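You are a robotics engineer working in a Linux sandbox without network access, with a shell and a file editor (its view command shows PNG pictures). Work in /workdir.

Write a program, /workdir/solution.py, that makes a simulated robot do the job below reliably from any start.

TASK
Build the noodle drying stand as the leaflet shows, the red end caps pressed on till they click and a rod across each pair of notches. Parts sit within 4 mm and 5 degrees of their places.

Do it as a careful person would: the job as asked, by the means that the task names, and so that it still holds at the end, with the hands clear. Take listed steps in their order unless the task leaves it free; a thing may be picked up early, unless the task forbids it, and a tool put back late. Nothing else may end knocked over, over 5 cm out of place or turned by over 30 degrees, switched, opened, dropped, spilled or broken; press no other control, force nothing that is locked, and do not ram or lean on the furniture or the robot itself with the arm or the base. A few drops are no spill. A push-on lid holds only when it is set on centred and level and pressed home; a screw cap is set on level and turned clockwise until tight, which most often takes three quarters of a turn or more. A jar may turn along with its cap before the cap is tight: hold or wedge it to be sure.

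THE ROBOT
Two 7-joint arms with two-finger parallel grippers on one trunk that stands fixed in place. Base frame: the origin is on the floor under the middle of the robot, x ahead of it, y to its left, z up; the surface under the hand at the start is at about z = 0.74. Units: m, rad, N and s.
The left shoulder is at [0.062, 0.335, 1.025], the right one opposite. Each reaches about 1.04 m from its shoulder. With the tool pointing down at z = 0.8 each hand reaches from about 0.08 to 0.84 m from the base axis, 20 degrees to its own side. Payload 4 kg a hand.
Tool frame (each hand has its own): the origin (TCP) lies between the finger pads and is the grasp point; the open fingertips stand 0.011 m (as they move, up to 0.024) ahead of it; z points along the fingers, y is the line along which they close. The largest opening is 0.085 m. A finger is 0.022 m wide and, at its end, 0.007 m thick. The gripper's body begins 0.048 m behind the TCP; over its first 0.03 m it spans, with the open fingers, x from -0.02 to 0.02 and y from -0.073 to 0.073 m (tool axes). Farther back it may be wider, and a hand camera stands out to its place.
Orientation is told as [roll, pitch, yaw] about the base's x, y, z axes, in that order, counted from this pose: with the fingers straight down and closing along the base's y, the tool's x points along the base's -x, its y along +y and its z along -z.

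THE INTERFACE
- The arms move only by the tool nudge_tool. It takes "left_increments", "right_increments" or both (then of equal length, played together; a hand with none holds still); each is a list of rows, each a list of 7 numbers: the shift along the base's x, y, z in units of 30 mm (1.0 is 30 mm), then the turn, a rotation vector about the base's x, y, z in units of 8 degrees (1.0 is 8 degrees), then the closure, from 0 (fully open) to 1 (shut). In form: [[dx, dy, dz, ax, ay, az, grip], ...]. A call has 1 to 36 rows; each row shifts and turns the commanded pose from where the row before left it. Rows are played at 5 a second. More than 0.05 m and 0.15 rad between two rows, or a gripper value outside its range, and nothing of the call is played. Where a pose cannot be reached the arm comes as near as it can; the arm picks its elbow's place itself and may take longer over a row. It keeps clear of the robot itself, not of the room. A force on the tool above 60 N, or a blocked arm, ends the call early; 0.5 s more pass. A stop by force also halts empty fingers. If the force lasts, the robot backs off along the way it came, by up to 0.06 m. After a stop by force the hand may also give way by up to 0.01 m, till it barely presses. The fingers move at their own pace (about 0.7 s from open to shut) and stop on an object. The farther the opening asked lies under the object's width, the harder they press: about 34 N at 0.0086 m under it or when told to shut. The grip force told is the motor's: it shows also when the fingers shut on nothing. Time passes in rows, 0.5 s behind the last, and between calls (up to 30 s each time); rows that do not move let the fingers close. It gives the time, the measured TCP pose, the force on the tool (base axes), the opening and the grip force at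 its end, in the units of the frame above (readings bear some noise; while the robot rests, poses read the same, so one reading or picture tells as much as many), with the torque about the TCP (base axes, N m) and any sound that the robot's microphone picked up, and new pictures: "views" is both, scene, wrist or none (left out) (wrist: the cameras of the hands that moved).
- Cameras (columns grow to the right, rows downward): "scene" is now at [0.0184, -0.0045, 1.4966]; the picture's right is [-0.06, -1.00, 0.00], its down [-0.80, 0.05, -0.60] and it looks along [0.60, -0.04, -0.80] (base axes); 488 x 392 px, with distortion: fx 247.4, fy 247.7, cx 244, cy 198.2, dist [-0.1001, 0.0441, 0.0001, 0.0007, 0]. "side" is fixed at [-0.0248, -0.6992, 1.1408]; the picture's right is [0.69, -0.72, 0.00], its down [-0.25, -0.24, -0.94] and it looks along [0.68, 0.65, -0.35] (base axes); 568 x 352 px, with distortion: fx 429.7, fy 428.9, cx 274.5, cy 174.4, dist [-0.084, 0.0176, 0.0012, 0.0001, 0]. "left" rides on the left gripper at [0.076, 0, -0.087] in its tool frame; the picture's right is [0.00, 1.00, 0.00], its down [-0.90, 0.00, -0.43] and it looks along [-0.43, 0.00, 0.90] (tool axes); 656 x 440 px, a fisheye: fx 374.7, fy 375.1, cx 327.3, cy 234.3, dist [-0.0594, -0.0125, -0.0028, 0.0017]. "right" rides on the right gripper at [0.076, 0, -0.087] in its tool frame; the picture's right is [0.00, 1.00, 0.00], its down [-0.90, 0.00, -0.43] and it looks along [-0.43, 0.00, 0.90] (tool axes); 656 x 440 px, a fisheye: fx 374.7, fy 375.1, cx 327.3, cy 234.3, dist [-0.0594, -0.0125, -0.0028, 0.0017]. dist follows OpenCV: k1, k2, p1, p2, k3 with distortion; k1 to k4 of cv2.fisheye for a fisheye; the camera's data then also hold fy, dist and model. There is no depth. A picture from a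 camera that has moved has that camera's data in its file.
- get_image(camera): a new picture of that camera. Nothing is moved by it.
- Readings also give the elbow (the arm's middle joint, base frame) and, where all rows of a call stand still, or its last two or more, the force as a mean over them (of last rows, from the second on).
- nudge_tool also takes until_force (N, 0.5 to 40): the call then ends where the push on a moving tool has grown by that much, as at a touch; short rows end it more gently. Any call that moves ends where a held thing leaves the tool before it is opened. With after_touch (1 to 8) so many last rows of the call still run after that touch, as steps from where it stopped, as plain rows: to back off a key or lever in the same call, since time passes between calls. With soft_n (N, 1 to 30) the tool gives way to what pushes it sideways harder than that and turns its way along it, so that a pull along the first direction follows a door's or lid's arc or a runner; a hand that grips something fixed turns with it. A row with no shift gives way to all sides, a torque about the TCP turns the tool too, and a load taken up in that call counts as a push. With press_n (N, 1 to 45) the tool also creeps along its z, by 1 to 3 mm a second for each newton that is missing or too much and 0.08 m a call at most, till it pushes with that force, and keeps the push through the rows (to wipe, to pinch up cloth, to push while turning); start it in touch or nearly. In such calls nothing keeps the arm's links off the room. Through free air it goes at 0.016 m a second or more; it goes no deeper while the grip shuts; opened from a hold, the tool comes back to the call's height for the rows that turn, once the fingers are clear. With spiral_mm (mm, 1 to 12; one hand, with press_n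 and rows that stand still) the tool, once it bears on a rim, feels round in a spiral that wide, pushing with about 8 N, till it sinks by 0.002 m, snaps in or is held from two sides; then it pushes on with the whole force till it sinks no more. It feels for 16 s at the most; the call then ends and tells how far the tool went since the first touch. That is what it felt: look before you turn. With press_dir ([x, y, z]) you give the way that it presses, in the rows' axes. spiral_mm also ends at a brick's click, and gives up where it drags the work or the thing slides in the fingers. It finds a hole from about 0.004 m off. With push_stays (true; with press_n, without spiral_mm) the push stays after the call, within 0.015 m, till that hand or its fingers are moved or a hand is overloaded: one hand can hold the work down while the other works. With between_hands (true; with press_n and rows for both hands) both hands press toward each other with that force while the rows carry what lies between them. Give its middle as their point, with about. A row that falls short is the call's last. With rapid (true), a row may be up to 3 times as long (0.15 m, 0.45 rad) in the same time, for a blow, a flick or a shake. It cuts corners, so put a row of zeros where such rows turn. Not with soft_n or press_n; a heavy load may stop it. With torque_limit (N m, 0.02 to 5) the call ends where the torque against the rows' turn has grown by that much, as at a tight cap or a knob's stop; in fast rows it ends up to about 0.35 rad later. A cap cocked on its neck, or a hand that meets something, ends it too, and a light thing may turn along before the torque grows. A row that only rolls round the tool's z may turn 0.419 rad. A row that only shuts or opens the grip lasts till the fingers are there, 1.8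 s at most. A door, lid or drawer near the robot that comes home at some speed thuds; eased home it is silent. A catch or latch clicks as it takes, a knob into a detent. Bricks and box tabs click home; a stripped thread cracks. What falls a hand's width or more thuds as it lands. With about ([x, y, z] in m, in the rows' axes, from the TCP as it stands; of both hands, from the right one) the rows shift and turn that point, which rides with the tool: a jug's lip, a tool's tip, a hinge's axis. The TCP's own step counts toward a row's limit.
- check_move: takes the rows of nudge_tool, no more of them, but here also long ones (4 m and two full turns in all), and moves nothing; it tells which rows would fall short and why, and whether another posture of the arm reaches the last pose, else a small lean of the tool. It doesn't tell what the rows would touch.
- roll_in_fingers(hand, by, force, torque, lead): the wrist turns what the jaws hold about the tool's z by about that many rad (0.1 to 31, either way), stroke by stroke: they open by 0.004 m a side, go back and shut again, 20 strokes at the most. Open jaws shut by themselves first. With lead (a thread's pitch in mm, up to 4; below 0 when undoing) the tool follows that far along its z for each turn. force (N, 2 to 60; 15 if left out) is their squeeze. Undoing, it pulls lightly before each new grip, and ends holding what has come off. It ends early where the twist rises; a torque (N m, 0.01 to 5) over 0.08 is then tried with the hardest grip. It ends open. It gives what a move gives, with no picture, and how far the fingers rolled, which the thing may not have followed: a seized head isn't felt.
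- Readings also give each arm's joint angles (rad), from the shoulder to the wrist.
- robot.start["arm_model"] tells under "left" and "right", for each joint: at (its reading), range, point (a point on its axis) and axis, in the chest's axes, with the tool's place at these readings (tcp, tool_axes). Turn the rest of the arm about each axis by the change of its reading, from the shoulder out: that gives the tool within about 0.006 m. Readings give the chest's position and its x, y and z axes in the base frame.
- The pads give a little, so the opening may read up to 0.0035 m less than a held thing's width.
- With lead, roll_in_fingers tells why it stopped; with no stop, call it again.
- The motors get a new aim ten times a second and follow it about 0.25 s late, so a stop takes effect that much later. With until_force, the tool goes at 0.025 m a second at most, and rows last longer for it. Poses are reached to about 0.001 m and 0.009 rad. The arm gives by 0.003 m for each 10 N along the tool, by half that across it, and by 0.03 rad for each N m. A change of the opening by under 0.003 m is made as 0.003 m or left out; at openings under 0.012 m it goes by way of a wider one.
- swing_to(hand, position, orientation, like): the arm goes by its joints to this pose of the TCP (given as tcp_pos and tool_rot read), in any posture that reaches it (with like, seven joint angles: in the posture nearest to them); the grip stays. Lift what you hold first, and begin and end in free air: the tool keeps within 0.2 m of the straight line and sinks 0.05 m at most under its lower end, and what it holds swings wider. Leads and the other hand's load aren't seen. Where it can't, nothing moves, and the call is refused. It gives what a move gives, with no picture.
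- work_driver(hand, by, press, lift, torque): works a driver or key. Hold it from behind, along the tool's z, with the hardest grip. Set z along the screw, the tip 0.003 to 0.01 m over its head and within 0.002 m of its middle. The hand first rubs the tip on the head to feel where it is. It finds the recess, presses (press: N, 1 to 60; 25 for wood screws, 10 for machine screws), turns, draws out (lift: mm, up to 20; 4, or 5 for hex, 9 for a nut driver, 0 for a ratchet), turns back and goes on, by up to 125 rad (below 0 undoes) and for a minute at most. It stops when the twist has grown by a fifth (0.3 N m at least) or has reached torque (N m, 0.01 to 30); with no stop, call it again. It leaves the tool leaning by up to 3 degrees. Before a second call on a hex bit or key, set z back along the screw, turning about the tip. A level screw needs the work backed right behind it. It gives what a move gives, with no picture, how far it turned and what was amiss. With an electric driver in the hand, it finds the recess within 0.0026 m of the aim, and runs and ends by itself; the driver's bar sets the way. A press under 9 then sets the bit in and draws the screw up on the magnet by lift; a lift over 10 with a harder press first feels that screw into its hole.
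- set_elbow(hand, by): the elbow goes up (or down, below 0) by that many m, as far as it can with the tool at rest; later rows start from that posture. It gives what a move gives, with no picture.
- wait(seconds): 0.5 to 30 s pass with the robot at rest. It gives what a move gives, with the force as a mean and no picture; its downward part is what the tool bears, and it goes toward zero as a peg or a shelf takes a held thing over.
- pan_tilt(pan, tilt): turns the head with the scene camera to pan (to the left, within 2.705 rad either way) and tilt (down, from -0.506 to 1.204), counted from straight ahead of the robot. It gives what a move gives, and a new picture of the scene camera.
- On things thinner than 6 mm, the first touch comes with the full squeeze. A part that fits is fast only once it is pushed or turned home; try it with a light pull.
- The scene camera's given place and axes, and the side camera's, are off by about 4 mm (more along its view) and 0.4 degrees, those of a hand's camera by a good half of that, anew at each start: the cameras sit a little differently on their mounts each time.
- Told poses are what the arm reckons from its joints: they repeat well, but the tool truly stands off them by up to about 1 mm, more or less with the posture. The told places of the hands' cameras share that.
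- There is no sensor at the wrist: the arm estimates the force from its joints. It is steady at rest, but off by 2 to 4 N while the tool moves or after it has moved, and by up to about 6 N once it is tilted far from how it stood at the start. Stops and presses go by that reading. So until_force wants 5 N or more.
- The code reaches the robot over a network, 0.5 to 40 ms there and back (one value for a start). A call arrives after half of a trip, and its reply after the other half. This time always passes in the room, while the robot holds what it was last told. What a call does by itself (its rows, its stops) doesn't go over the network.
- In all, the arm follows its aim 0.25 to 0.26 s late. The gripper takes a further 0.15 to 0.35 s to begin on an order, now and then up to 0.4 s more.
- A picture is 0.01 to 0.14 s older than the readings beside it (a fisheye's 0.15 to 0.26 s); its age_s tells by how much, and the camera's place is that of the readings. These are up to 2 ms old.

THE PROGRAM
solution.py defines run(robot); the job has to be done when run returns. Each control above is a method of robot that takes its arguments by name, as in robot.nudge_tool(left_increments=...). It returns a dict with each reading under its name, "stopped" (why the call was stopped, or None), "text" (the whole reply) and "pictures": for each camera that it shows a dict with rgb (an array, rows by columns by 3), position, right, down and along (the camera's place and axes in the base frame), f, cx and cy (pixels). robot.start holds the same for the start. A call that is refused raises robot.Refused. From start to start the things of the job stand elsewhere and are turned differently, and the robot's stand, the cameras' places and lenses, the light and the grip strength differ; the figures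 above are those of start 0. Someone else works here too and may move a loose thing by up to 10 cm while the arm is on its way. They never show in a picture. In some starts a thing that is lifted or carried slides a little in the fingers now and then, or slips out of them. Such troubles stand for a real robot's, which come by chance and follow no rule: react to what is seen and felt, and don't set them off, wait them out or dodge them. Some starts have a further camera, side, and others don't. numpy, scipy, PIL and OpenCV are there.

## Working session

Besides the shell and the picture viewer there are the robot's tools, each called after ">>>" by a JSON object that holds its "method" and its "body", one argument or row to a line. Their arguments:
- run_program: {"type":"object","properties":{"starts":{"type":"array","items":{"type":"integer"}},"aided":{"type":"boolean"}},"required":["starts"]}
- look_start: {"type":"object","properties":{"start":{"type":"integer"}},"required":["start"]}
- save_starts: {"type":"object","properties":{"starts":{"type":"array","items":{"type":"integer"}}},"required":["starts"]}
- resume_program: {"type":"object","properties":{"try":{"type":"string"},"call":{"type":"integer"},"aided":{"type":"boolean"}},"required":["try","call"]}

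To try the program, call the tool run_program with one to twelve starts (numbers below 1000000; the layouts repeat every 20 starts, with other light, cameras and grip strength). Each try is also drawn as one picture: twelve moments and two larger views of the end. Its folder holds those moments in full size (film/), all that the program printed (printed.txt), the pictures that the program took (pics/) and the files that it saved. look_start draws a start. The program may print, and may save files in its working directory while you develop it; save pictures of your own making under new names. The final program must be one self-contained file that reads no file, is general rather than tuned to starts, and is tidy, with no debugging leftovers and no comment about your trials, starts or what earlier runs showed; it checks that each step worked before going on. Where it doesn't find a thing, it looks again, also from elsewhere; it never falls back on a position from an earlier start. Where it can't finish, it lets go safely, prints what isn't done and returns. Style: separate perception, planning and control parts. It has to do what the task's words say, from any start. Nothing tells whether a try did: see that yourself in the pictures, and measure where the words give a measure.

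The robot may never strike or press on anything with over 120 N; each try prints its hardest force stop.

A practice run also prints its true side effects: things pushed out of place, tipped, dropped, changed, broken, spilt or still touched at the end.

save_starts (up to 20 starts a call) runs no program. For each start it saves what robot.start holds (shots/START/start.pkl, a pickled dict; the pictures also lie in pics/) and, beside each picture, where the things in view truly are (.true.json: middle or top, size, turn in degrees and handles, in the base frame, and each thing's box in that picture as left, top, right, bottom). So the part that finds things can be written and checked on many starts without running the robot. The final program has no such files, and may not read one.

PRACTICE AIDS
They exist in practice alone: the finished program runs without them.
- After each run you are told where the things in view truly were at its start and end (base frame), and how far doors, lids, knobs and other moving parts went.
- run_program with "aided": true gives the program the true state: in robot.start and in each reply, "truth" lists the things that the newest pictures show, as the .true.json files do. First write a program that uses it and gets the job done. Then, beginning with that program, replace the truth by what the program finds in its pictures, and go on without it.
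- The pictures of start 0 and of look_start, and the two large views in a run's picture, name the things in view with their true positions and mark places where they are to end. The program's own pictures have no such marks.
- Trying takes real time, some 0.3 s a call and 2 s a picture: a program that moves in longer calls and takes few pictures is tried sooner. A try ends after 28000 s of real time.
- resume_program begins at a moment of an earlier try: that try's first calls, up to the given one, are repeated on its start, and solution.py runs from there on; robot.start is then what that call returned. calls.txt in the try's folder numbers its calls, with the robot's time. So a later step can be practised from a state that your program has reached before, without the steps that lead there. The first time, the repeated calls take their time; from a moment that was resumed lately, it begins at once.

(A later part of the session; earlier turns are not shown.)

>>> {"method": "run_program", "body": {
  "starts": [521,522,523,524,527,528,529,531,533,535,536,538],
  "aided": true
}}

```text
start 521: the program ran to its end; ended at 603 s after 340 calls; force stops 0; side effects: none; picture: runs/024_start521/film.png
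truly, at the start (base frame, m): wooden base middle [0.582, -0.039, 0.755], turned -94.0 degrees; post middle [0.658, -0.337, 0.831], turned -90.0 degrees; post middle [0.603, -0.337, 0.831], turned -90.0 degrees; post middle [0.548, -0.337, 0.831], turned -90.0 degrees; post middle [0.493, -0.337, 0.831], turned -90.0 degrees; notched rail middle [0.457, -0.049, 0.75], turned -89.0 degrees; notched rail middle [0.39, -0.083, 0.75], turned -90.0 degrees; noodle rod middle [0.526, 0.132, 0.758], turned -90.0 degrees; noodle rod middle [0.533, 0.17, 0.758], turned -90.0 degrees; noodle rod middle [0.533, 0.206, 0.758], turned -90.0 degrees; noodle rod middle [0.533, 0.24, 0.758], turned -90.0 degrees; noodle rod middle [0.515, 0.277, 0.758], turned -89.0 degrees; noodle rod middle [0.593, 0.34, 0.746], turned -93.0 degrees; red end cap middle [0.744, -0.334, 0.751], turned -53.0 degrees; red end cap middle [0.616, -0.221, 0.751], turned -91.0 degrees; red end cap middle [0.55, -0.22, 0.751], turned -88.0 degrees
truly, at the end (base frame, m): wooden base middle [0.582, -0.039, 0.755], turned -94.0 degrees; post middle [0.513, -0.157, 0.836], turned -90.0 degrees; post middle [0.633, -0.166, 0.836], turned -94.0 degrees; post middle [0.532, 0.087, 0.836], turned -94.0 degrees; post middle [0.651, 0.078, 0.836], turned -95.0 degrees; notched rail middle [0.523, -0.035, 0.905], turned -95.0 degrees; notched rail middle [0.642, -0.044, 0.905], turned -94.0 degrees; noodle rod middle [0.59, 0.05, 0.913], turned -94.0 degrees; noodle rod middle [0.586, 0.015, 0.913], turned -94.0 degrees; noodle rod middle [0.584, -0.021, 0.913], turned -94.0 degrees; noodle rod middle [0.581, -0.057, 0.913], turned -94.0 degrees; noodle rod middle [0.576, -0.129, 0.913], turned -94.0 degrees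; noodle rod middle [0.578, -0.093, 0.913], turned 86.0 degrees; red end cap middle [0.633, -0.166, 0.926], turned 3.0 degrees; red end cap middle [0.513, -0.157, 0.928], turned -95.0 degrees; red end cap middle [0.532, 0.087, 0.926], turned -92.0 degrees
The stand is built. cpu 75 pics 79

start 522: the program ran to its end; ended at 596 s after 330 calls; force stops 0; side effects: none; picture: runs/024_start522/film.png
truly, at the start (base frame, m): wooden base middle [0.628, 0.003, 0.755], turned -91.0 degrees; post middle [0.708, -0.287, 0.831], turned -90.0 degrees; post middle [0.653, -0.287, 0.831], turned -90.0 degrees; post middle [0.598, -0.287, 0.831], turned -90.0 degrees; post middle [0.543, -0.287, 0.831], turned -90.0 degrees; notched rail middle [0.508, 0.011, 0.75], turned -86.0 degrees; notched rail middle [0.452, -0.009, 0.75], turned -87.0 degrees; noodle rod middle [0.583, 0.184, 0.758], turned -90.0 degrees; noodle rod middle [0.583, 0.22, 0.758], turned -90.0 degrees; noodle rod middle [0.583, 0.256, 0.758], turned -90.0 degrees; noodle rod middle [0.583, 0.29, 0.758], turned -90.0 degrees; noodle rod middle [0.583, 0.328, 0.758], turned -90.0 degrees; noodle rod middle [0.56, 0.402, 0.746], turned -91.0 degrees; red end cap middle [0.651, -0.225, 0.751], turned -33.0 degrees; red end cap middle [0.599, -0.178, 0.751], turned 57.0 degrees; red end cap middle [0.55, -0.187, 0.751], turned -89.0 degrees
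truly, at the end (base frame, m): wooden base middle [0.628, 0.003, 0.755], turned -91.0 degrees; post middle [0.57, 0.126, 0.836], turned -91.0 degrees; post middle [0.69, 0.124, 0.836], turned -91.0 degrees; post middle [0.686, -0.119, 0.836], turned -90.0 degrees; post middle [0.566, -0.117, 0.836], turned -90.0 degrees; notched rail middle [0.568, 0.004, 0.905], turned -91.0 degrees; notched rail middle [0.688, 0.002, 0.905], turned -91.0 degrees; noodle rod middle [0.628, 0.093, 0.913], turned -91.0 degrees; noodle rod middle [0.629, 0.057, 0.913], turned -91.0 degrees; noodle rod middle [0.628, 0.021, 0.913], turned -91.0 degrees; noodle rod middle [0.627, -0.015, 0.913], turned -91.0 degrees; noodle rod middle [0.627, -0.051, 0.913], turned -91.0 degrees; noodle rod middle [0.626, -0.087, 0.913], turned -91.0 degrees; red end cap middle [0.686, -0.119, 0.926], turned -33.0 degrees; red end cap middle [0.69, 0.124, 0.926], turned 42.0 degrees; red end cap middle [0.57, 0.126, 0.926], turned -59.0 degrees
The stand is built. cpu 97 pics 78

start 523: the program ran to its end; ended at 914 s after 428 calls; force stops 0; side effects: none; picture: runs/024_start523/film.png
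truly, at the start (base frame, m): wooden base middle [0.482, -0.115, 0.755], turned -86.0 degrees; post middle [0.558, -0.387, 0.831], turned -90.0 degrees; post middle [0.503, -0.387, 0.831], turned -90.0 degrees; post middle [0.448, -0.387, 0.831], turned -90.0 degrees; post middle [0.393, -0.387, 0.831], turned -90.0 degrees; notched rail middle [0.361, -0.097, 0.75], turned -90.0 degrees; notched rail middle [0.295, -0.124, 0.75], turned -87.0 degrees; noodle rod middle [0.433, 0.084, 0.758], turned -90.0 degrees; noodle rod middle [0.433, 0.12, 0.758], turned -90.0 degrees; noodle rod middle [0.433, 0.156, 0.758], turned -90.0 degrees; noodle rod middle [0.427, 0.192, 0.758], turned -91.0 degrees; noodle rod middle [0.433, 0.228, 0.758], turned -90.0 degrees; noodle rod middle [0.375, 0.296, 0.746], turned -107.0 degrees; red end cap middle [0.538, -0.342, 0.751], turned 18.0 degrees; red end cap middle [0.462, -0.304, 0.751], turned -82.0 degrees; red end cap middle [0.34, -0.317, 0.751], turned 172.0 degrees
truly, at the end (base frame, m): wooden base middle [0.482, -0.115, 0.755], turned -86.0 degrees; post middle [0.55, -0.233, 0.836], turned -86.0 degrees; post middle [0.534, 0.011, 0.836], turned -86.0 degrees; post middle [0.415, 0.003, 0.836], turned -86.0 degrees; post middle [0.43, -0.24, 0.836], turned -86.0 degrees; notched rail middle [0.581, -0.204, 0.75], turned -89.0 degrees; notched rail middle [0.542, -0.11, 0.905], turned -86.0 degrees; noodle rod middle [0.433, 0.084, 0.758], turned -90.0 degrees; noodle rod middle [0.433, 0.12, 0.758], turned -90.0 degrees; noodle rod middle [0.433, 0.156, 0.758], turned -90.0 degrees; noodle rod middle [0.427, 0.192, 0.758], turned -91.0 degrees; noodle rod middle [0.433, 0.228, 0.758], turned -90.0 degrees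; noodle rod middle [0.375, 0.296, 0.746], turned -107.0 degrees; red end cap middle [0.538, -0.342, 0.751], turned 18.0 degrees; red end cap middle [0.462, -0.304, 0.751], turned -82.0 degrees; red end cap middle [0.34, -0.317, 0.751], turned 172.0 degrees
a rail is not seen to sit right. | the fingers met something on their way to a rail. | no rail was found that can be grasped. | no rail was found that can be grasped. | no rail was found that can be grasped. | no rail was found that can be grasped. | no rail was found that can be grasped. | no rail was found that can be grasped. | no rail was found that can be grasped. | no rail was found that can be grasped. | Giving up: too many things went wrong. | Not done: rail 2, cap 1, cap 2, cap 3, cap 4, rod 1, rod 2, rod 3, rod 4, rod 5, rod 6. cpu 156 pics 172

start 524: the program ran to its end; ended at 598 s after 344 calls; force stops 0; side effects: none; picture: runs/024_start524/film.png
truly, at the start (base frame, m): wooden base middle [0.537, -0.036, 0.755], turned -93.0 degrees; post middle [0.608, -0.337, 0.831], turned -90.0 degrees; post middle [0.553, -0.337, 0.831], turned -90.0 degrees; post middle [0.498, -0.337, 0.831], turned -90.0 degrees; post middle [0.443, -0.337, 0.831], turned -90.0 degrees; notched rail middle [0.409, -0.051, 0.75], turned -93.0 degrees; notched rail middle [0.332, -0.008, 0.75], turned -90.0 degrees; noodle rod middle [0.483, 0.134, 0.758], turned -90.0 degrees; noodle rod middle [0.471, 0.169, 0.758], turned -91.0 degrees; noodle rod middle [0.483, 0.206, 0.758], turned -90.0 degrees; noodle rod middle [0.483, 0.24, 0.758], turned -90.0 degrees; noodle rod middle [0.483, 0.278, 0.758], turned -90.0 degrees; noodle rod middle [0.506, 0.352, 0.746], turned -101.0 degrees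; red end cap middle [0.613, -0.263, 0.751], turned 108.0 degrees; red end cap middle [0.568, -0.268, 0.751], turned -69.0 degrees; red end cap middle [0.478, -0.266, 0.751], turned 166.0 degrees
truly, at the end (base frame, m): wooden base middle [0.538, -0.035, 0.755], turned -93.0 degrees; post middle [0.603, 0.084, 0.836], turned -138.0 degrees; post middle [0.592, -0.16, 0.836], turned -93.0 degrees; post middle [0.483, 0.09, 0.836], turned -92.0 degrees; post middle [0.472, -0.154, 0.836], turned -92.0 degrees; notched rail middle [0.598, -0.038, 0.905], turned -93.0 degrees; notched rail middle [0.478, -0.033, 0.905], turned -93.0 degrees; noodle rod middle [0.543, 0.055, 0.913], turned -93.0 degrees; noodle rod middle [0.541, 0.019, 0.913], turned -93.0 degrees; noodle rod middle [0.54, -0.017, 0.913], turned -93.0 degrees; noodle rod middle [0.536, -0.053, 0.913], turned -92.0 degrees; noodle rod middle [0.536, -0.09, 0.913], turned -93.0 degrees; noodle rod middle [0.534, -0.125, 0.913], turned -92.0 degrees; red end cap middle [0.483, 0.09, 0.926], turned 136.0 degrees; red end cap middle [0.592, -0.16, 0.926], turned -71.0 degrees; red end cap middle [0.603, 0.084, 0.926], turned 163.0 degrees
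The stand is built. cpu 75 pics 78

start 527: the program ran to its end; ended at 563 s after 326 calls; force stops 0; side effects: none; picture: runs/024_start527/film.png
truly, at the start (base frame, m): wooden base middle [0.477, -0.096, 0.755], turned -87.0 degrees; post middle [0.558, -0.387, 0.831], turned -90.0 degrees; post middle [0.503, -0.387, 0.831], turned -90.0 degrees; post middle [0.448, -0.387, 0.831], turned -90.0 degrees; post middle [0.393, -0.387, 0.831], turned -90.0 degrees; notched rail middle [0.355, -0.084, 0.75], turned -92.0 degrees; notched rail middle [0.301, -0.111, 0.75], turned -86.0 degrees; noodle rod middle [0.433, 0.084, 0.758], turned -90.0 degrees; noodle rod middle [0.433, 0.12, 0.758], turned -90.0 degrees; noodle rod middle [0.426, 0.154, 0.758], turned -90.0 degrees; noodle rod middle [0.433, 0.19, 0.758], turned -90.0 degrees; noodle rod middle [0.417, 0.227, 0.758], turned -90.0 degrees; noodle rod middle [0.431, 0.304, 0.746], turned -86.0 degrees; red end cap middle [0.562, -0.427, 0.751], turned -82.0 degrees; red end cap middle [0.498, -0.313, 0.751], turned -9.0 degrees; red end cap middle [0.344, -0.312, 0.751], turned -75.0 degrees
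truly, at the end (base frame, m): wooden base middle [0.477, -0.096, 0.755], turned -87.0 degrees; post middle [0.543, -0.215, 0.836], turned -86.0 degrees; post middle [0.531, 0.029, 0.836], turned -87.0 degrees; post middle [0.411, 0.022, 0.836], turned -87.0 degrees; post middle [0.423, -0.221, 0.836], turned -87.0 degrees; notched rail middle [0.537, -0.093, 0.905], turned -87.0 degrees; notched rail middle [0.417, -0.1, 0.905], turned -87.0 degrees; noodle rod middle [0.472, -0.006, 0.913], turned -87.0 degrees; noodle rod middle [0.474, -0.043, 0.913], turned -87.0 degrees; noodle rod middle [0.476, -0.078, 0.913], turned -87.0 degrees; noodle rod middle [0.477, -0.114, 0.913], turned -87.0 degrees; noodle rod middle [0.48, -0.15, 0.913], turned -87.0 degrees; noodle rod middle [0.481, -0.186, 0.913], turned -87.0 degrees; red end cap middle [0.531, 0.029, 0.926], turned -79.0 degrees; red end cap middle [0.411, 0.022, 0.926], turned -8.0 degrees; red end cap middle [0.543, -0.215, 0.928], turned -132.0 degrees
The stand is built. cpu 66 pics 78

start 528: the program ran to its end; ended at 585 s after 332 calls; force stops 0; side effects: none; picture: runs/024_start528/film.png
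truly, at the start (base frame, m): wooden base middle [0.536, -0.169, 0.755], turned -90.0 degrees; post middle [0.608, -0.437, 0.831], turned -90.0 degrees; post middle [0.553, -0.437, 0.831], turned -90.0 degrees; post middle [0.498, -0.437, 0.831], turned -90.0 degrees; post middle [0.443, -0.437, 0.831], turned -90.0 degrees; notched rail middle [0.408, -0.155, 0.75], turned -87.0 degrees; notched rail middle [0.34, -0.135, 0.75], turned -92.0 degrees; noodle rod middle [0.483, 0.034, 0.758], turned -90.0 degrees; noodle rod middle [0.474, 0.069, 0.758], turned -89.0 degrees; noodle rod middle [0.483, 0.106, 0.758], turned -90.0 degrees; noodle rod middle [0.483, 0.14, 0.758], turned -90.0 degrees; noodle rod middle [0.483, 0.178, 0.758], turned -90.0 degrees; noodle rod middle [0.458, 0.255, 0.746], turned -74.0 degrees; red end cap middle [0.624, -0.375, 0.751], turned -102.0 degrees; red end cap middle [0.556, -0.375, 0.751], turned -88.0 degrees; red end cap middle [0.383, -0.336, 0.751], turned -94.0 degrees
truly, at the end (base frame, m): wooden base middle [0.536, -0.17, 0.755], turned -91.0 degrees; post middle [0.474, -0.291, 0.836], turned -90.0 degrees; post middle [0.477, -0.047, 0.836], turned -85.0 degrees; post middle [0.597, -0.049, 0.836], turned -90.0 degrees; post middle [0.594, -0.292, 0.836], turned -90.0 degrees; notched rail middle [0.596, -0.171, 0.905], turned -91.0 degrees; notched rail middle [0.476, -0.169, 0.905], turned -91.0 degrees; noodle rod middle [0.536, -0.08, 0.913], turned -91.0 degrees; noodle rod middle [0.536, -0.116, 0.913], turned -91.0 degrees; noodle rod middle [0.535, -0.152, 0.913], turned -91.0 degrees; noodle rod middle [0.535, -0.188, 0.913], turned -91.0 degrees; noodle rod middle [0.535, -0.26, 0.913], turned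 -91.0 degrees; noodle rod middle [0.536, -0.224, 0.913], turned -91.0 degrees; red end cap middle [0.594, -0.292, 0.926], turned -73.0 degrees; red end cap middle [0.597, -0.049, 0.928], turned -88.0 degrees; red end cap middle [0.474, -0.291, 0.926], turned -125.0 degrees
The stand is built. cpu 60 pics 78

start 529: the program ran to its end; ended at 760 s after 406 calls; force stops 0; side effects: none; picture: runs/024_start529/film.png
truly, at the start (base frame, m): wooden base middle [0.533, -0.047, 0.755], turned -90.0 degrees; post middle [0.608, -0.337, 0.831], turned -90.0 degrees; post middle [0.553, -0.337, 0.831], turned -90.0 degrees; post middle [0.498, -0.337, 0.831], turned -90.0 degrees; post middle [0.443, -0.337, 0.831], turned -90.0 degrees; notched rail middle [0.417, -0.065, 0.75], turned -93.0 degrees; notched rail middle [0.345, -0.138, 0.75], turned -90.0 degrees; noodle rod middle [0.482, 0.132, 0.758], turned -90.0 degrees; noodle rod middle [0.47, 0.17, 0.758], turned -91.0 degrees; noodle rod middle [0.483, 0.206, 0.758], turned -90.0 degrees; noodle rod middle [0.544, 0.241, 0.758], turned -87.0 degrees; noodle rod middle [0.483, 0.278, 0.758], turned -90.0 degrees; noodle rod middle [0.483, 0.312, 0.758], turned -90.0 degrees; red end cap middle [0.568, -0.266, 0.751], turned -119.0 degrees; red end cap middle [0.396, -0.273, 0.751], turned 114.0 degrees; red end cap middle [0.458, -0.283, 0.751], turned -103.0 degrees
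truly, at the end (base frame, m): wooden base middle [0.534, -0.045, 0.755], turned -90.0 degrees; post middle [0.474, -0.166, 0.836], turned -90.0 degrees; post middle [0.473, 0.077, 0.836], turned -89.0 degrees; post middle [0.594, 0.078, 0.836], turned -83.0 degrees; post middle [0.594, -0.166, 0.836], turned -90.0 degrees; notched rail middle [0.474, -0.045, 0.905], turned -90.0 degrees; notched rail middle [0.594, -0.044, 0.905], turned -90.0 degrees; noodle rod middle [0.534, 0.046, 0.913], turned -90.0 degrees; noodle rod middle [0.533, 0.009, 0.913], turned -90.0 degrees; noodle rod middle [0.533, -0.026, 0.913], turned -90.0 degrees; noodle rod middle [0.533, -0.063, 0.913], turned -90.0 degrees; noodle rod middle [0.532, -0.099, 0.913], turned -90.0 degrees; noodle rod middle [0.534, -0.134, 0.913], turned -89.0 degrees; red end cap middle [0.473, 0.077, 0.926], turned -118.0 degrees; red end cap middle [0.594, -0.166, 0.926], turned 114.0 degrees; red end cap middle [0.594, 0.077, 0.928], turned -103.0 degrees
a rail slipped out of the fingers. | the fingers did not close on a cap. | The stand is built. cpu 97 pics 101

start 531: the program ran to its end; ended at 797 s after 380 calls; force stops 0; side effects: none; picture: runs/024_start531/film.png
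truly, at the start (base frame, m): wooden base middle [0.538, 0.065, 0.755], turned -93.0 degrees; post middle [0.608, -0.237, 0.831], turned -90.0 degrees; post middle [0.553, -0.237, 0.831], turned -90.0 degrees; post middle [0.498, -0.237, 0.831], turned -90.0 degrees; post middle [0.443, -0.237, 0.831], turned -90.0 degrees; notched rail middle [0.399, 0.045, 0.75], turned -90.0 degrees; notched rail middle [0.344, 0.048, 0.75], turned -93.0 degrees; noodle rod middle [0.483, 0.234, 0.758], turned -90.0 degrees; noodle rod middle [0.483, 0.27, 0.758], turned -90.0 degrees; noodle rod middle [0.483, 0.306, 0.758], turned -90.0 degrees; noodle rod middle [0.492, 0.342, 0.758], turned -90.0 degrees; noodle rod middle [0.481, 0.376, 0.758], turned -90.0 degrees; noodle rod middle [0.494, 0.457, 0.746], turned -93.0 degrees; red end cap middle [0.57, -0.183, 0.751], turned -100.0 degrees; red end cap middle [0.479, -0.128, 0.751], turned 30.0 degrees; red end cap middle [0.346, -0.139, 0.751], turned 7.0 degrees
truly, at the end (base frame, m): wooden base middle [0.539, 0.067, 0.755], turned -93.0 degrees; post middle [0.472, -0.051, 0.836], turned -89.0 degrees; post middle [0.606, 0.186, 0.836], turned -73.0 degrees; post middle [0.592, -0.058, 0.836], turned -94.0 degrees; post middle [0.486, 0.192, 0.836], turned -93.0 degrees; notched rail middle [0.598, 0.064, 0.905], turned -93.0 degrees; notched rail middle [0.478, 0.07, 0.905], turned -93.0 degrees; noodle rod middle [0.542, 0.157, 0.913], turned -93.0 degrees; noodle rod middle [0.542, 0.121, 0.913], turned -93.0 degrees; noodle rod middle [0.539, 0.084, 0.913], turned -93.0 degrees; noodle rod middle [0.538, 0.049, 0.913], turned -93.0 degrees; noodle rod middle [0.535, 0.013, 0.913], turned -93.0 degrees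; noodle rod middle [0.534, -0.023, 0.913], turned -93.0 degrees; red end cap middle [0.592, -0.058, 0.926], turned -104.0 degrees; red end cap middle [0.486, 0.192, 0.926], turned 57.0 degrees; red end cap middle [0.606, 0.186, 0.926], turned 4.0 degrees
The stand is built. cpu 167 pics 91

start 533: the program ran to its end; ended at 670 s after 367 calls; force stops 0; side effects: none; picture: runs/024_start533/film.png
truly, at the start (base frame, m): wooden base middle [0.594, 0.005, 0.755], turned -89.0 degrees; post middle [0.658, -0.287, 0.831], turned -90.0 degrees; post middle [0.603, -0.287, 0.831], turned -90.0 degrees; post middle [0.548, -0.287, 0.831], turned -90.0 degrees; post middle [0.493, -0.287, 0.831], turned -90.0 degrees; notched rail middle [0.462, -0.052, 0.75], turned -96.0 degrees; notched rail middle [0.4, 0.01, 0.75], turned -90.0 degrees; noodle rod middle [0.533, 0.184, 0.758], turned -90.0 degrees; noodle rod middle [0.533, 0.22, 0.758], turned -90.0 degrees; noodle rod middle [0.602, 0.254, 0.758], turned -93.0 degrees; noodle rod middle [0.533, 0.29, 0.758], turned -90.0 degrees; noodle rod middle [0.533, 0.328, 0.758], turned -90.0 degrees; noodle rod middle [0.622, 0.401, 0.746], turned -88.0 degrees; red end cap middle [0.631, -0.223, 0.751], turned 122.0 degrees; red end cap middle [0.53, -0.19, 0.751], turned -70.0 degrees; red end cap middle [0.439, -0.231, 0.751], turned 2.0 degrees
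truly, at the end (base frame, m): wooden base middle [0.594, 0.005, 0.755], turned -89.0 degrees; post middle [0.537, -0.118, 0.836], turned -89.0 degrees; post middle [0.657, -0.116, 0.836], turned -89.0 degrees; post middle [0.531, 0.125, 0.836], turned -88.0 degrees; post middle [0.651, 0.128, 0.836], turned -89.0 degrees; notched rail middle [0.654, 0.006, 0.905], turned 91.0 degrees; notched rail middle [0.535, 0.004, 0.905], turned -89.0 degrees; noodle rod middle [0.592, 0.095, 0.913], turned -89.0 degrees; noodle rod middle [0.593, 0.058, 0.913], turned -89.0 degrees; noodle rod middle [0.593, 0.023, 0.913], turned -89.0 degrees; noodle rod middle [0.595, -0.013, 0.913], turned -89.0 degrees; noodle rod middle [0.595, -0.049, 0.913], turned -89.0 degrees; noodle rod middle [0.596, -0.085, 0.913], turned 91.0 degrees; red end cap middle [0.657, -0.116, 0.928], turned 125.0 degrees; red end cap middle [0.531, 0.125, 0.926], turned -99.0 degrees; red end cap middle [0.537, -0.118, 0.926], turned 3.0 degrees
the fingers did not close on a rod. | The stand is built. cpu 120 pics 90

start 535: the program ran to its end; ended at 662 s after 376 calls; force stops 0; side effects: none; picture: runs/024_start535/film.png
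truly, at the start (base frame, m): wooden base middle [0.481, -0.137, 0.755], turned -89.0 degrees; post middle [0.558, -0.437, 0.831], turned -90.0 degrees; post middle [0.503, -0.437, 0.831], turned -90.0 degrees; post middle [0.448, -0.437, 0.831], turned -90.0 degrees; post middle [0.393, -0.437, 0.831], turned -90.0 degrees; notched rail middle [0.353, -0.27, 0.75], turned -90.0 degrees; notched rail middle [0.3, -0.069, 0.75], turned -85.0 degrees; noodle rod middle [0.433, 0.034, 0.758], turned -90.0 degrees; noodle rod middle [0.447, 0.07, 0.758], turned -91.0 degrees; noodle rod middle [0.433, 0.106, 0.758], turned -90.0 degrees; noodle rod middle [0.433, 0.14, 0.758], turned -90.0 degrees; noodle rod middle [0.433, 0.178, 0.758], turned -90.0 degrees; noodle rod middle [0.372, 0.24, 0.746], turned -91.0 degrees; red end cap middle [0.671, -0.414, 0.751], turned -97.0 degrees; red end cap middle [0.514, -0.346, 0.751], turned 87.0 degrees; red end cap middle [0.433, -0.373, 0.751], turned 14.0 degrees
truly, at the end (base frame, m): wooden base middle [0.481, -0.137, 0.755], turned -89.0 degrees; post middle [0.543, -0.258, 0.836], turned -89.0 degrees; post middle [0.538, -0.014, 0.836], turned -89.0 degrees; post middle [0.418, -0.017, 0.836], turned -89.0 degrees; post middle [0.423, -0.26, 0.836], turned -89.0 degrees; notched rail middle [0.42, -0.138, 0.905], turned -88.0 degrees; notched rail middle [0.541, -0.136, 0.905], turned -89.0 degrees; noodle rod middle [0.48, -0.083, 0.913], turned -89.0 degrees; noodle rod middle [0.48, -0.119, 0.913], turned -89.0 degrees; noodle rod middle [0.481, -0.155, 0.913], turned -89.0 degrees; noodle rod middle [0.481, -0.191, 0.913], turned -89.0 degrees; noodle rod middle [0.483, -0.227, 0.913], turned -89.0 degrees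; noodle rod middle [0.478, -0.047, 0.913], turned -89.0 degrees; red end cap middle [0.543, -0.258, 0.926], turned -97.0 degrees; red end cap middle [0.538, -0.014, 0.926], turned 58.0 degrees; red end cap middle [0.423, -0.26, 0.926], turned 0.0 degrees
the fingers did not close on a cap. | The stand is built. cpu 73 pics 89

start 536: the program ran to its end; ended at 669 s after 374 calls; force stops 0; side effects: none; picture: runs/024_start536/film.png
truly, at the start (base frame, m): wooden base middle [0.535, 0.058, 0.755], turned -89.0 degrees; post middle [0.608, -0.237, 0.831], turned -90.0 degrees; post middle [0.553, -0.237, 0.831], turned -90.0 degrees; post middle [0.498, -0.237, 0.831], turned -90.0 degrees; post middle [0.443, -0.237, 0.831], turned -90.0 degrees; notched rail middle [0.426, 0.057, 0.75], turned -90.0 degrees; notched rail middle [0.361, 0.034, 0.75], turned -87.0 degrees; noodle rod middle [0.483, 0.234, 0.758], turned -90.0 degrees; noodle rod middle [0.483, 0.27, 0.758], turned -90.0 degrees; noodle rod middle [0.501, 0.305, 0.758], turned -89.0 degrees; noodle rod middle [0.483, 0.34, 0.758], turned -90.0 degrees; noodle rod middle [0.483, 0.378, 0.758], turned -90.0 degrees; noodle rod middle [0.494, 0.44, 0.746], turned -90.0 degrees; red end cap middle [0.755, -0.287, 0.751], turned 168.0 degrees; red end cap middle [0.535, -0.152, 0.751], turned 103.0 degrees; red end cap middle [0.472, -0.14, 0.751], turned -100.0 degrees
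truly, at the end (base frame, m): wooden base middle [0.535, 0.058, 0.755], turned -89.0 degrees; post middle [0.477, -0.065, 0.836], turned -89.0 degrees; post middle [0.594, 0.181, 0.836], turned -89.0 degrees; post middle [0.473, 0.179, 0.836], turned -88.0 degrees; post middle [0.598, -0.063, 0.836], turned -88.0 degrees; notched rail middle [0.475, 0.057, 0.905], turned -89.0 degrees; notched rail middle [0.596, 0.059, 0.905], turned -89.0 degrees; noodle rod middle [0.535, 0.148, 0.913], turned -89.0 degrees; noodle rod middle [0.535, 0.112, 0.913], turned -89.0 degrees; noodle rod middle [0.537, 0.076, 0.913], turned -89.0 degrees; noodle rod middle [0.535, 0.041, 0.913], turned -89.0 degrees; noodle rod middle [0.536, 0.005, 0.913], turned -89.0 degrees; noodle rod middle [0.536, -0.032, 0.913], turned -89.0 degrees; red end cap middle [0.598, -0.063, 0.926], turned -161.0 degrees; red end cap middle [0.473, 0.179, 0.926], turned 15.0 degrees; red end cap middle [0.477, -0.064, 0.926], turned -129.0 degrees
The stand is built. cpu 88 pics 88

start 538: the program ran to its end; ended at 608 s after 341 calls; force stops 0; side effects: none; picture: runs/024_start538/film.png
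truly, at the start (base frame, m): wooden base middle [0.44, -0.144, 0.755], turned -88.0 degrees; post middle [0.508, -0.437, 0.831], turned -90.0 degrees; post middle [0.453, -0.437, 0.831], turned -90.0 degrees; post middle [0.398, -0.437, 0.831], turned -90.0 degrees; post middle [0.343, -0.437, 0.831], turned -90.0 degrees; notched rail middle [0.31, -0.133, 0.75], turned -90.0 degrees; notched rail middle [0.262, -0.164, 0.75], turned -94.0 degrees; noodle rod middle [0.383, 0.034, 0.758], turned -90.0 degrees; noodle rod middle [0.383, 0.07, 0.758], turned -90.0 degrees; noodle rod middle [0.383, 0.106, 0.758], turned -90.0 degrees; noodle rod middle [0.383, 0.14, 0.758], turned -90.0 degrees; noodle rod middle [0.383, 0.178, 0.758], turned -90.0 degrees; noodle rod middle [0.471, 0.25, 0.746], turned -105.0 degrees; red end cap middle [0.597, -0.403, 0.751], turned -103.0 degrees; red end cap middle [0.401, -0.349, 0.751], turned 160.0 degrees; red end cap middle [0.35, -0.336, 0.751], turned -93.0 degrees
truly, at the end (base frame, m): wooden base middle [0.44, -0.144, 0.755], turned -88.0 degrees; post middle [0.496, -0.02, 0.836], turned -88.0 degrees; post middle [0.376, -0.024, 0.836], turned -88.0 degrees; post middle [0.503, -0.264, 0.836], turned -89.0 degrees; post middle [0.383, -0.268, 0.836], turned -88.0 degrees; notched rail middle [0.38, -0.145, 0.905], turned -88.0 degrees; notched rail middle [0.5, -0.142, 0.905], turned -88.0 degrees; noodle rod middle [0.437, -0.054, 0.913], turned -89.0 degrees; noodle rod middle [0.439, -0.09, 0.913], turned -89.0 degrees; noodle rod middle [0.439, -0.126, 0.913], turned -89.0 degrees; noodle rod middle [0.439, -0.162, 0.913], turned 91.0 degrees; noodle rod middle [0.442, -0.234, 0.913], turned -89.0 degrees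; noodle rod middle [0.441, -0.198, 0.913], turned -89.0 degrees; red end cap middle [0.375, -0.024, 0.926], turned -132.0 degrees; red end cap middle [0.496, -0.02, 0.926], turned 103.0 degrees; red end cap middle [0.503, -0.264, 0.926], turned -122.0 degrees
The stand is built. cpu 74 pics 78
```

```bash
cd /workdir && ls runs | tail -15 && cat lg.sh && grep -n -i -E "mishap|not|fill|pick|place" runs/024_start523/printed.txt | head -40; wc runs/024_start523/full.txt
```

```text
023_start317
023_start5
023_start6
024_start521
024_start522
024_start523
024_start524
024_start527
024_start528
024_start529
024_start531
024_start533
024_start535
024_start536
024_start538
#!/bin/bash
# lg.sh run from to [pattern]: the log between two robot times
awk -v a=$2 -v b=$3 '$1>=a && $1<=b' runs/$1/full.txt | grep -E "${4:-.}" | sed -E 's/\[([0-9]+), [0-9, ]*, ([0-9]+)\] filled/[\1-\2] filled/; s/-0\.0([],])/0\1/g; s/([[ ])0\.0([],])/\10\2/g; s/: the force on the tool changed by as.*//' | cut -c1-${W:-210}
1:a rail is not seen to sit right. | the fingers met something on their way to a rail. | no rail was found that can be grasped. | no rail was found that can be grasped. | no rail was found that can be grasped. | no rail was found that can be grasped. | no rail was found that can be grasped. | no rail was found that can be grasped. | no rail was found that can be grasped. | no rail was found that can be grasped. | Giving up: too many things went wrong. | Not done: rail 2, cap 1, cap 2, cap 3, cap 4, rod 1, rod 2, rod 3, rod 4, rod 5, rod 6. cpu 156 pics 172
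  354  3603 20576 runs/024_start523/full.txt
```

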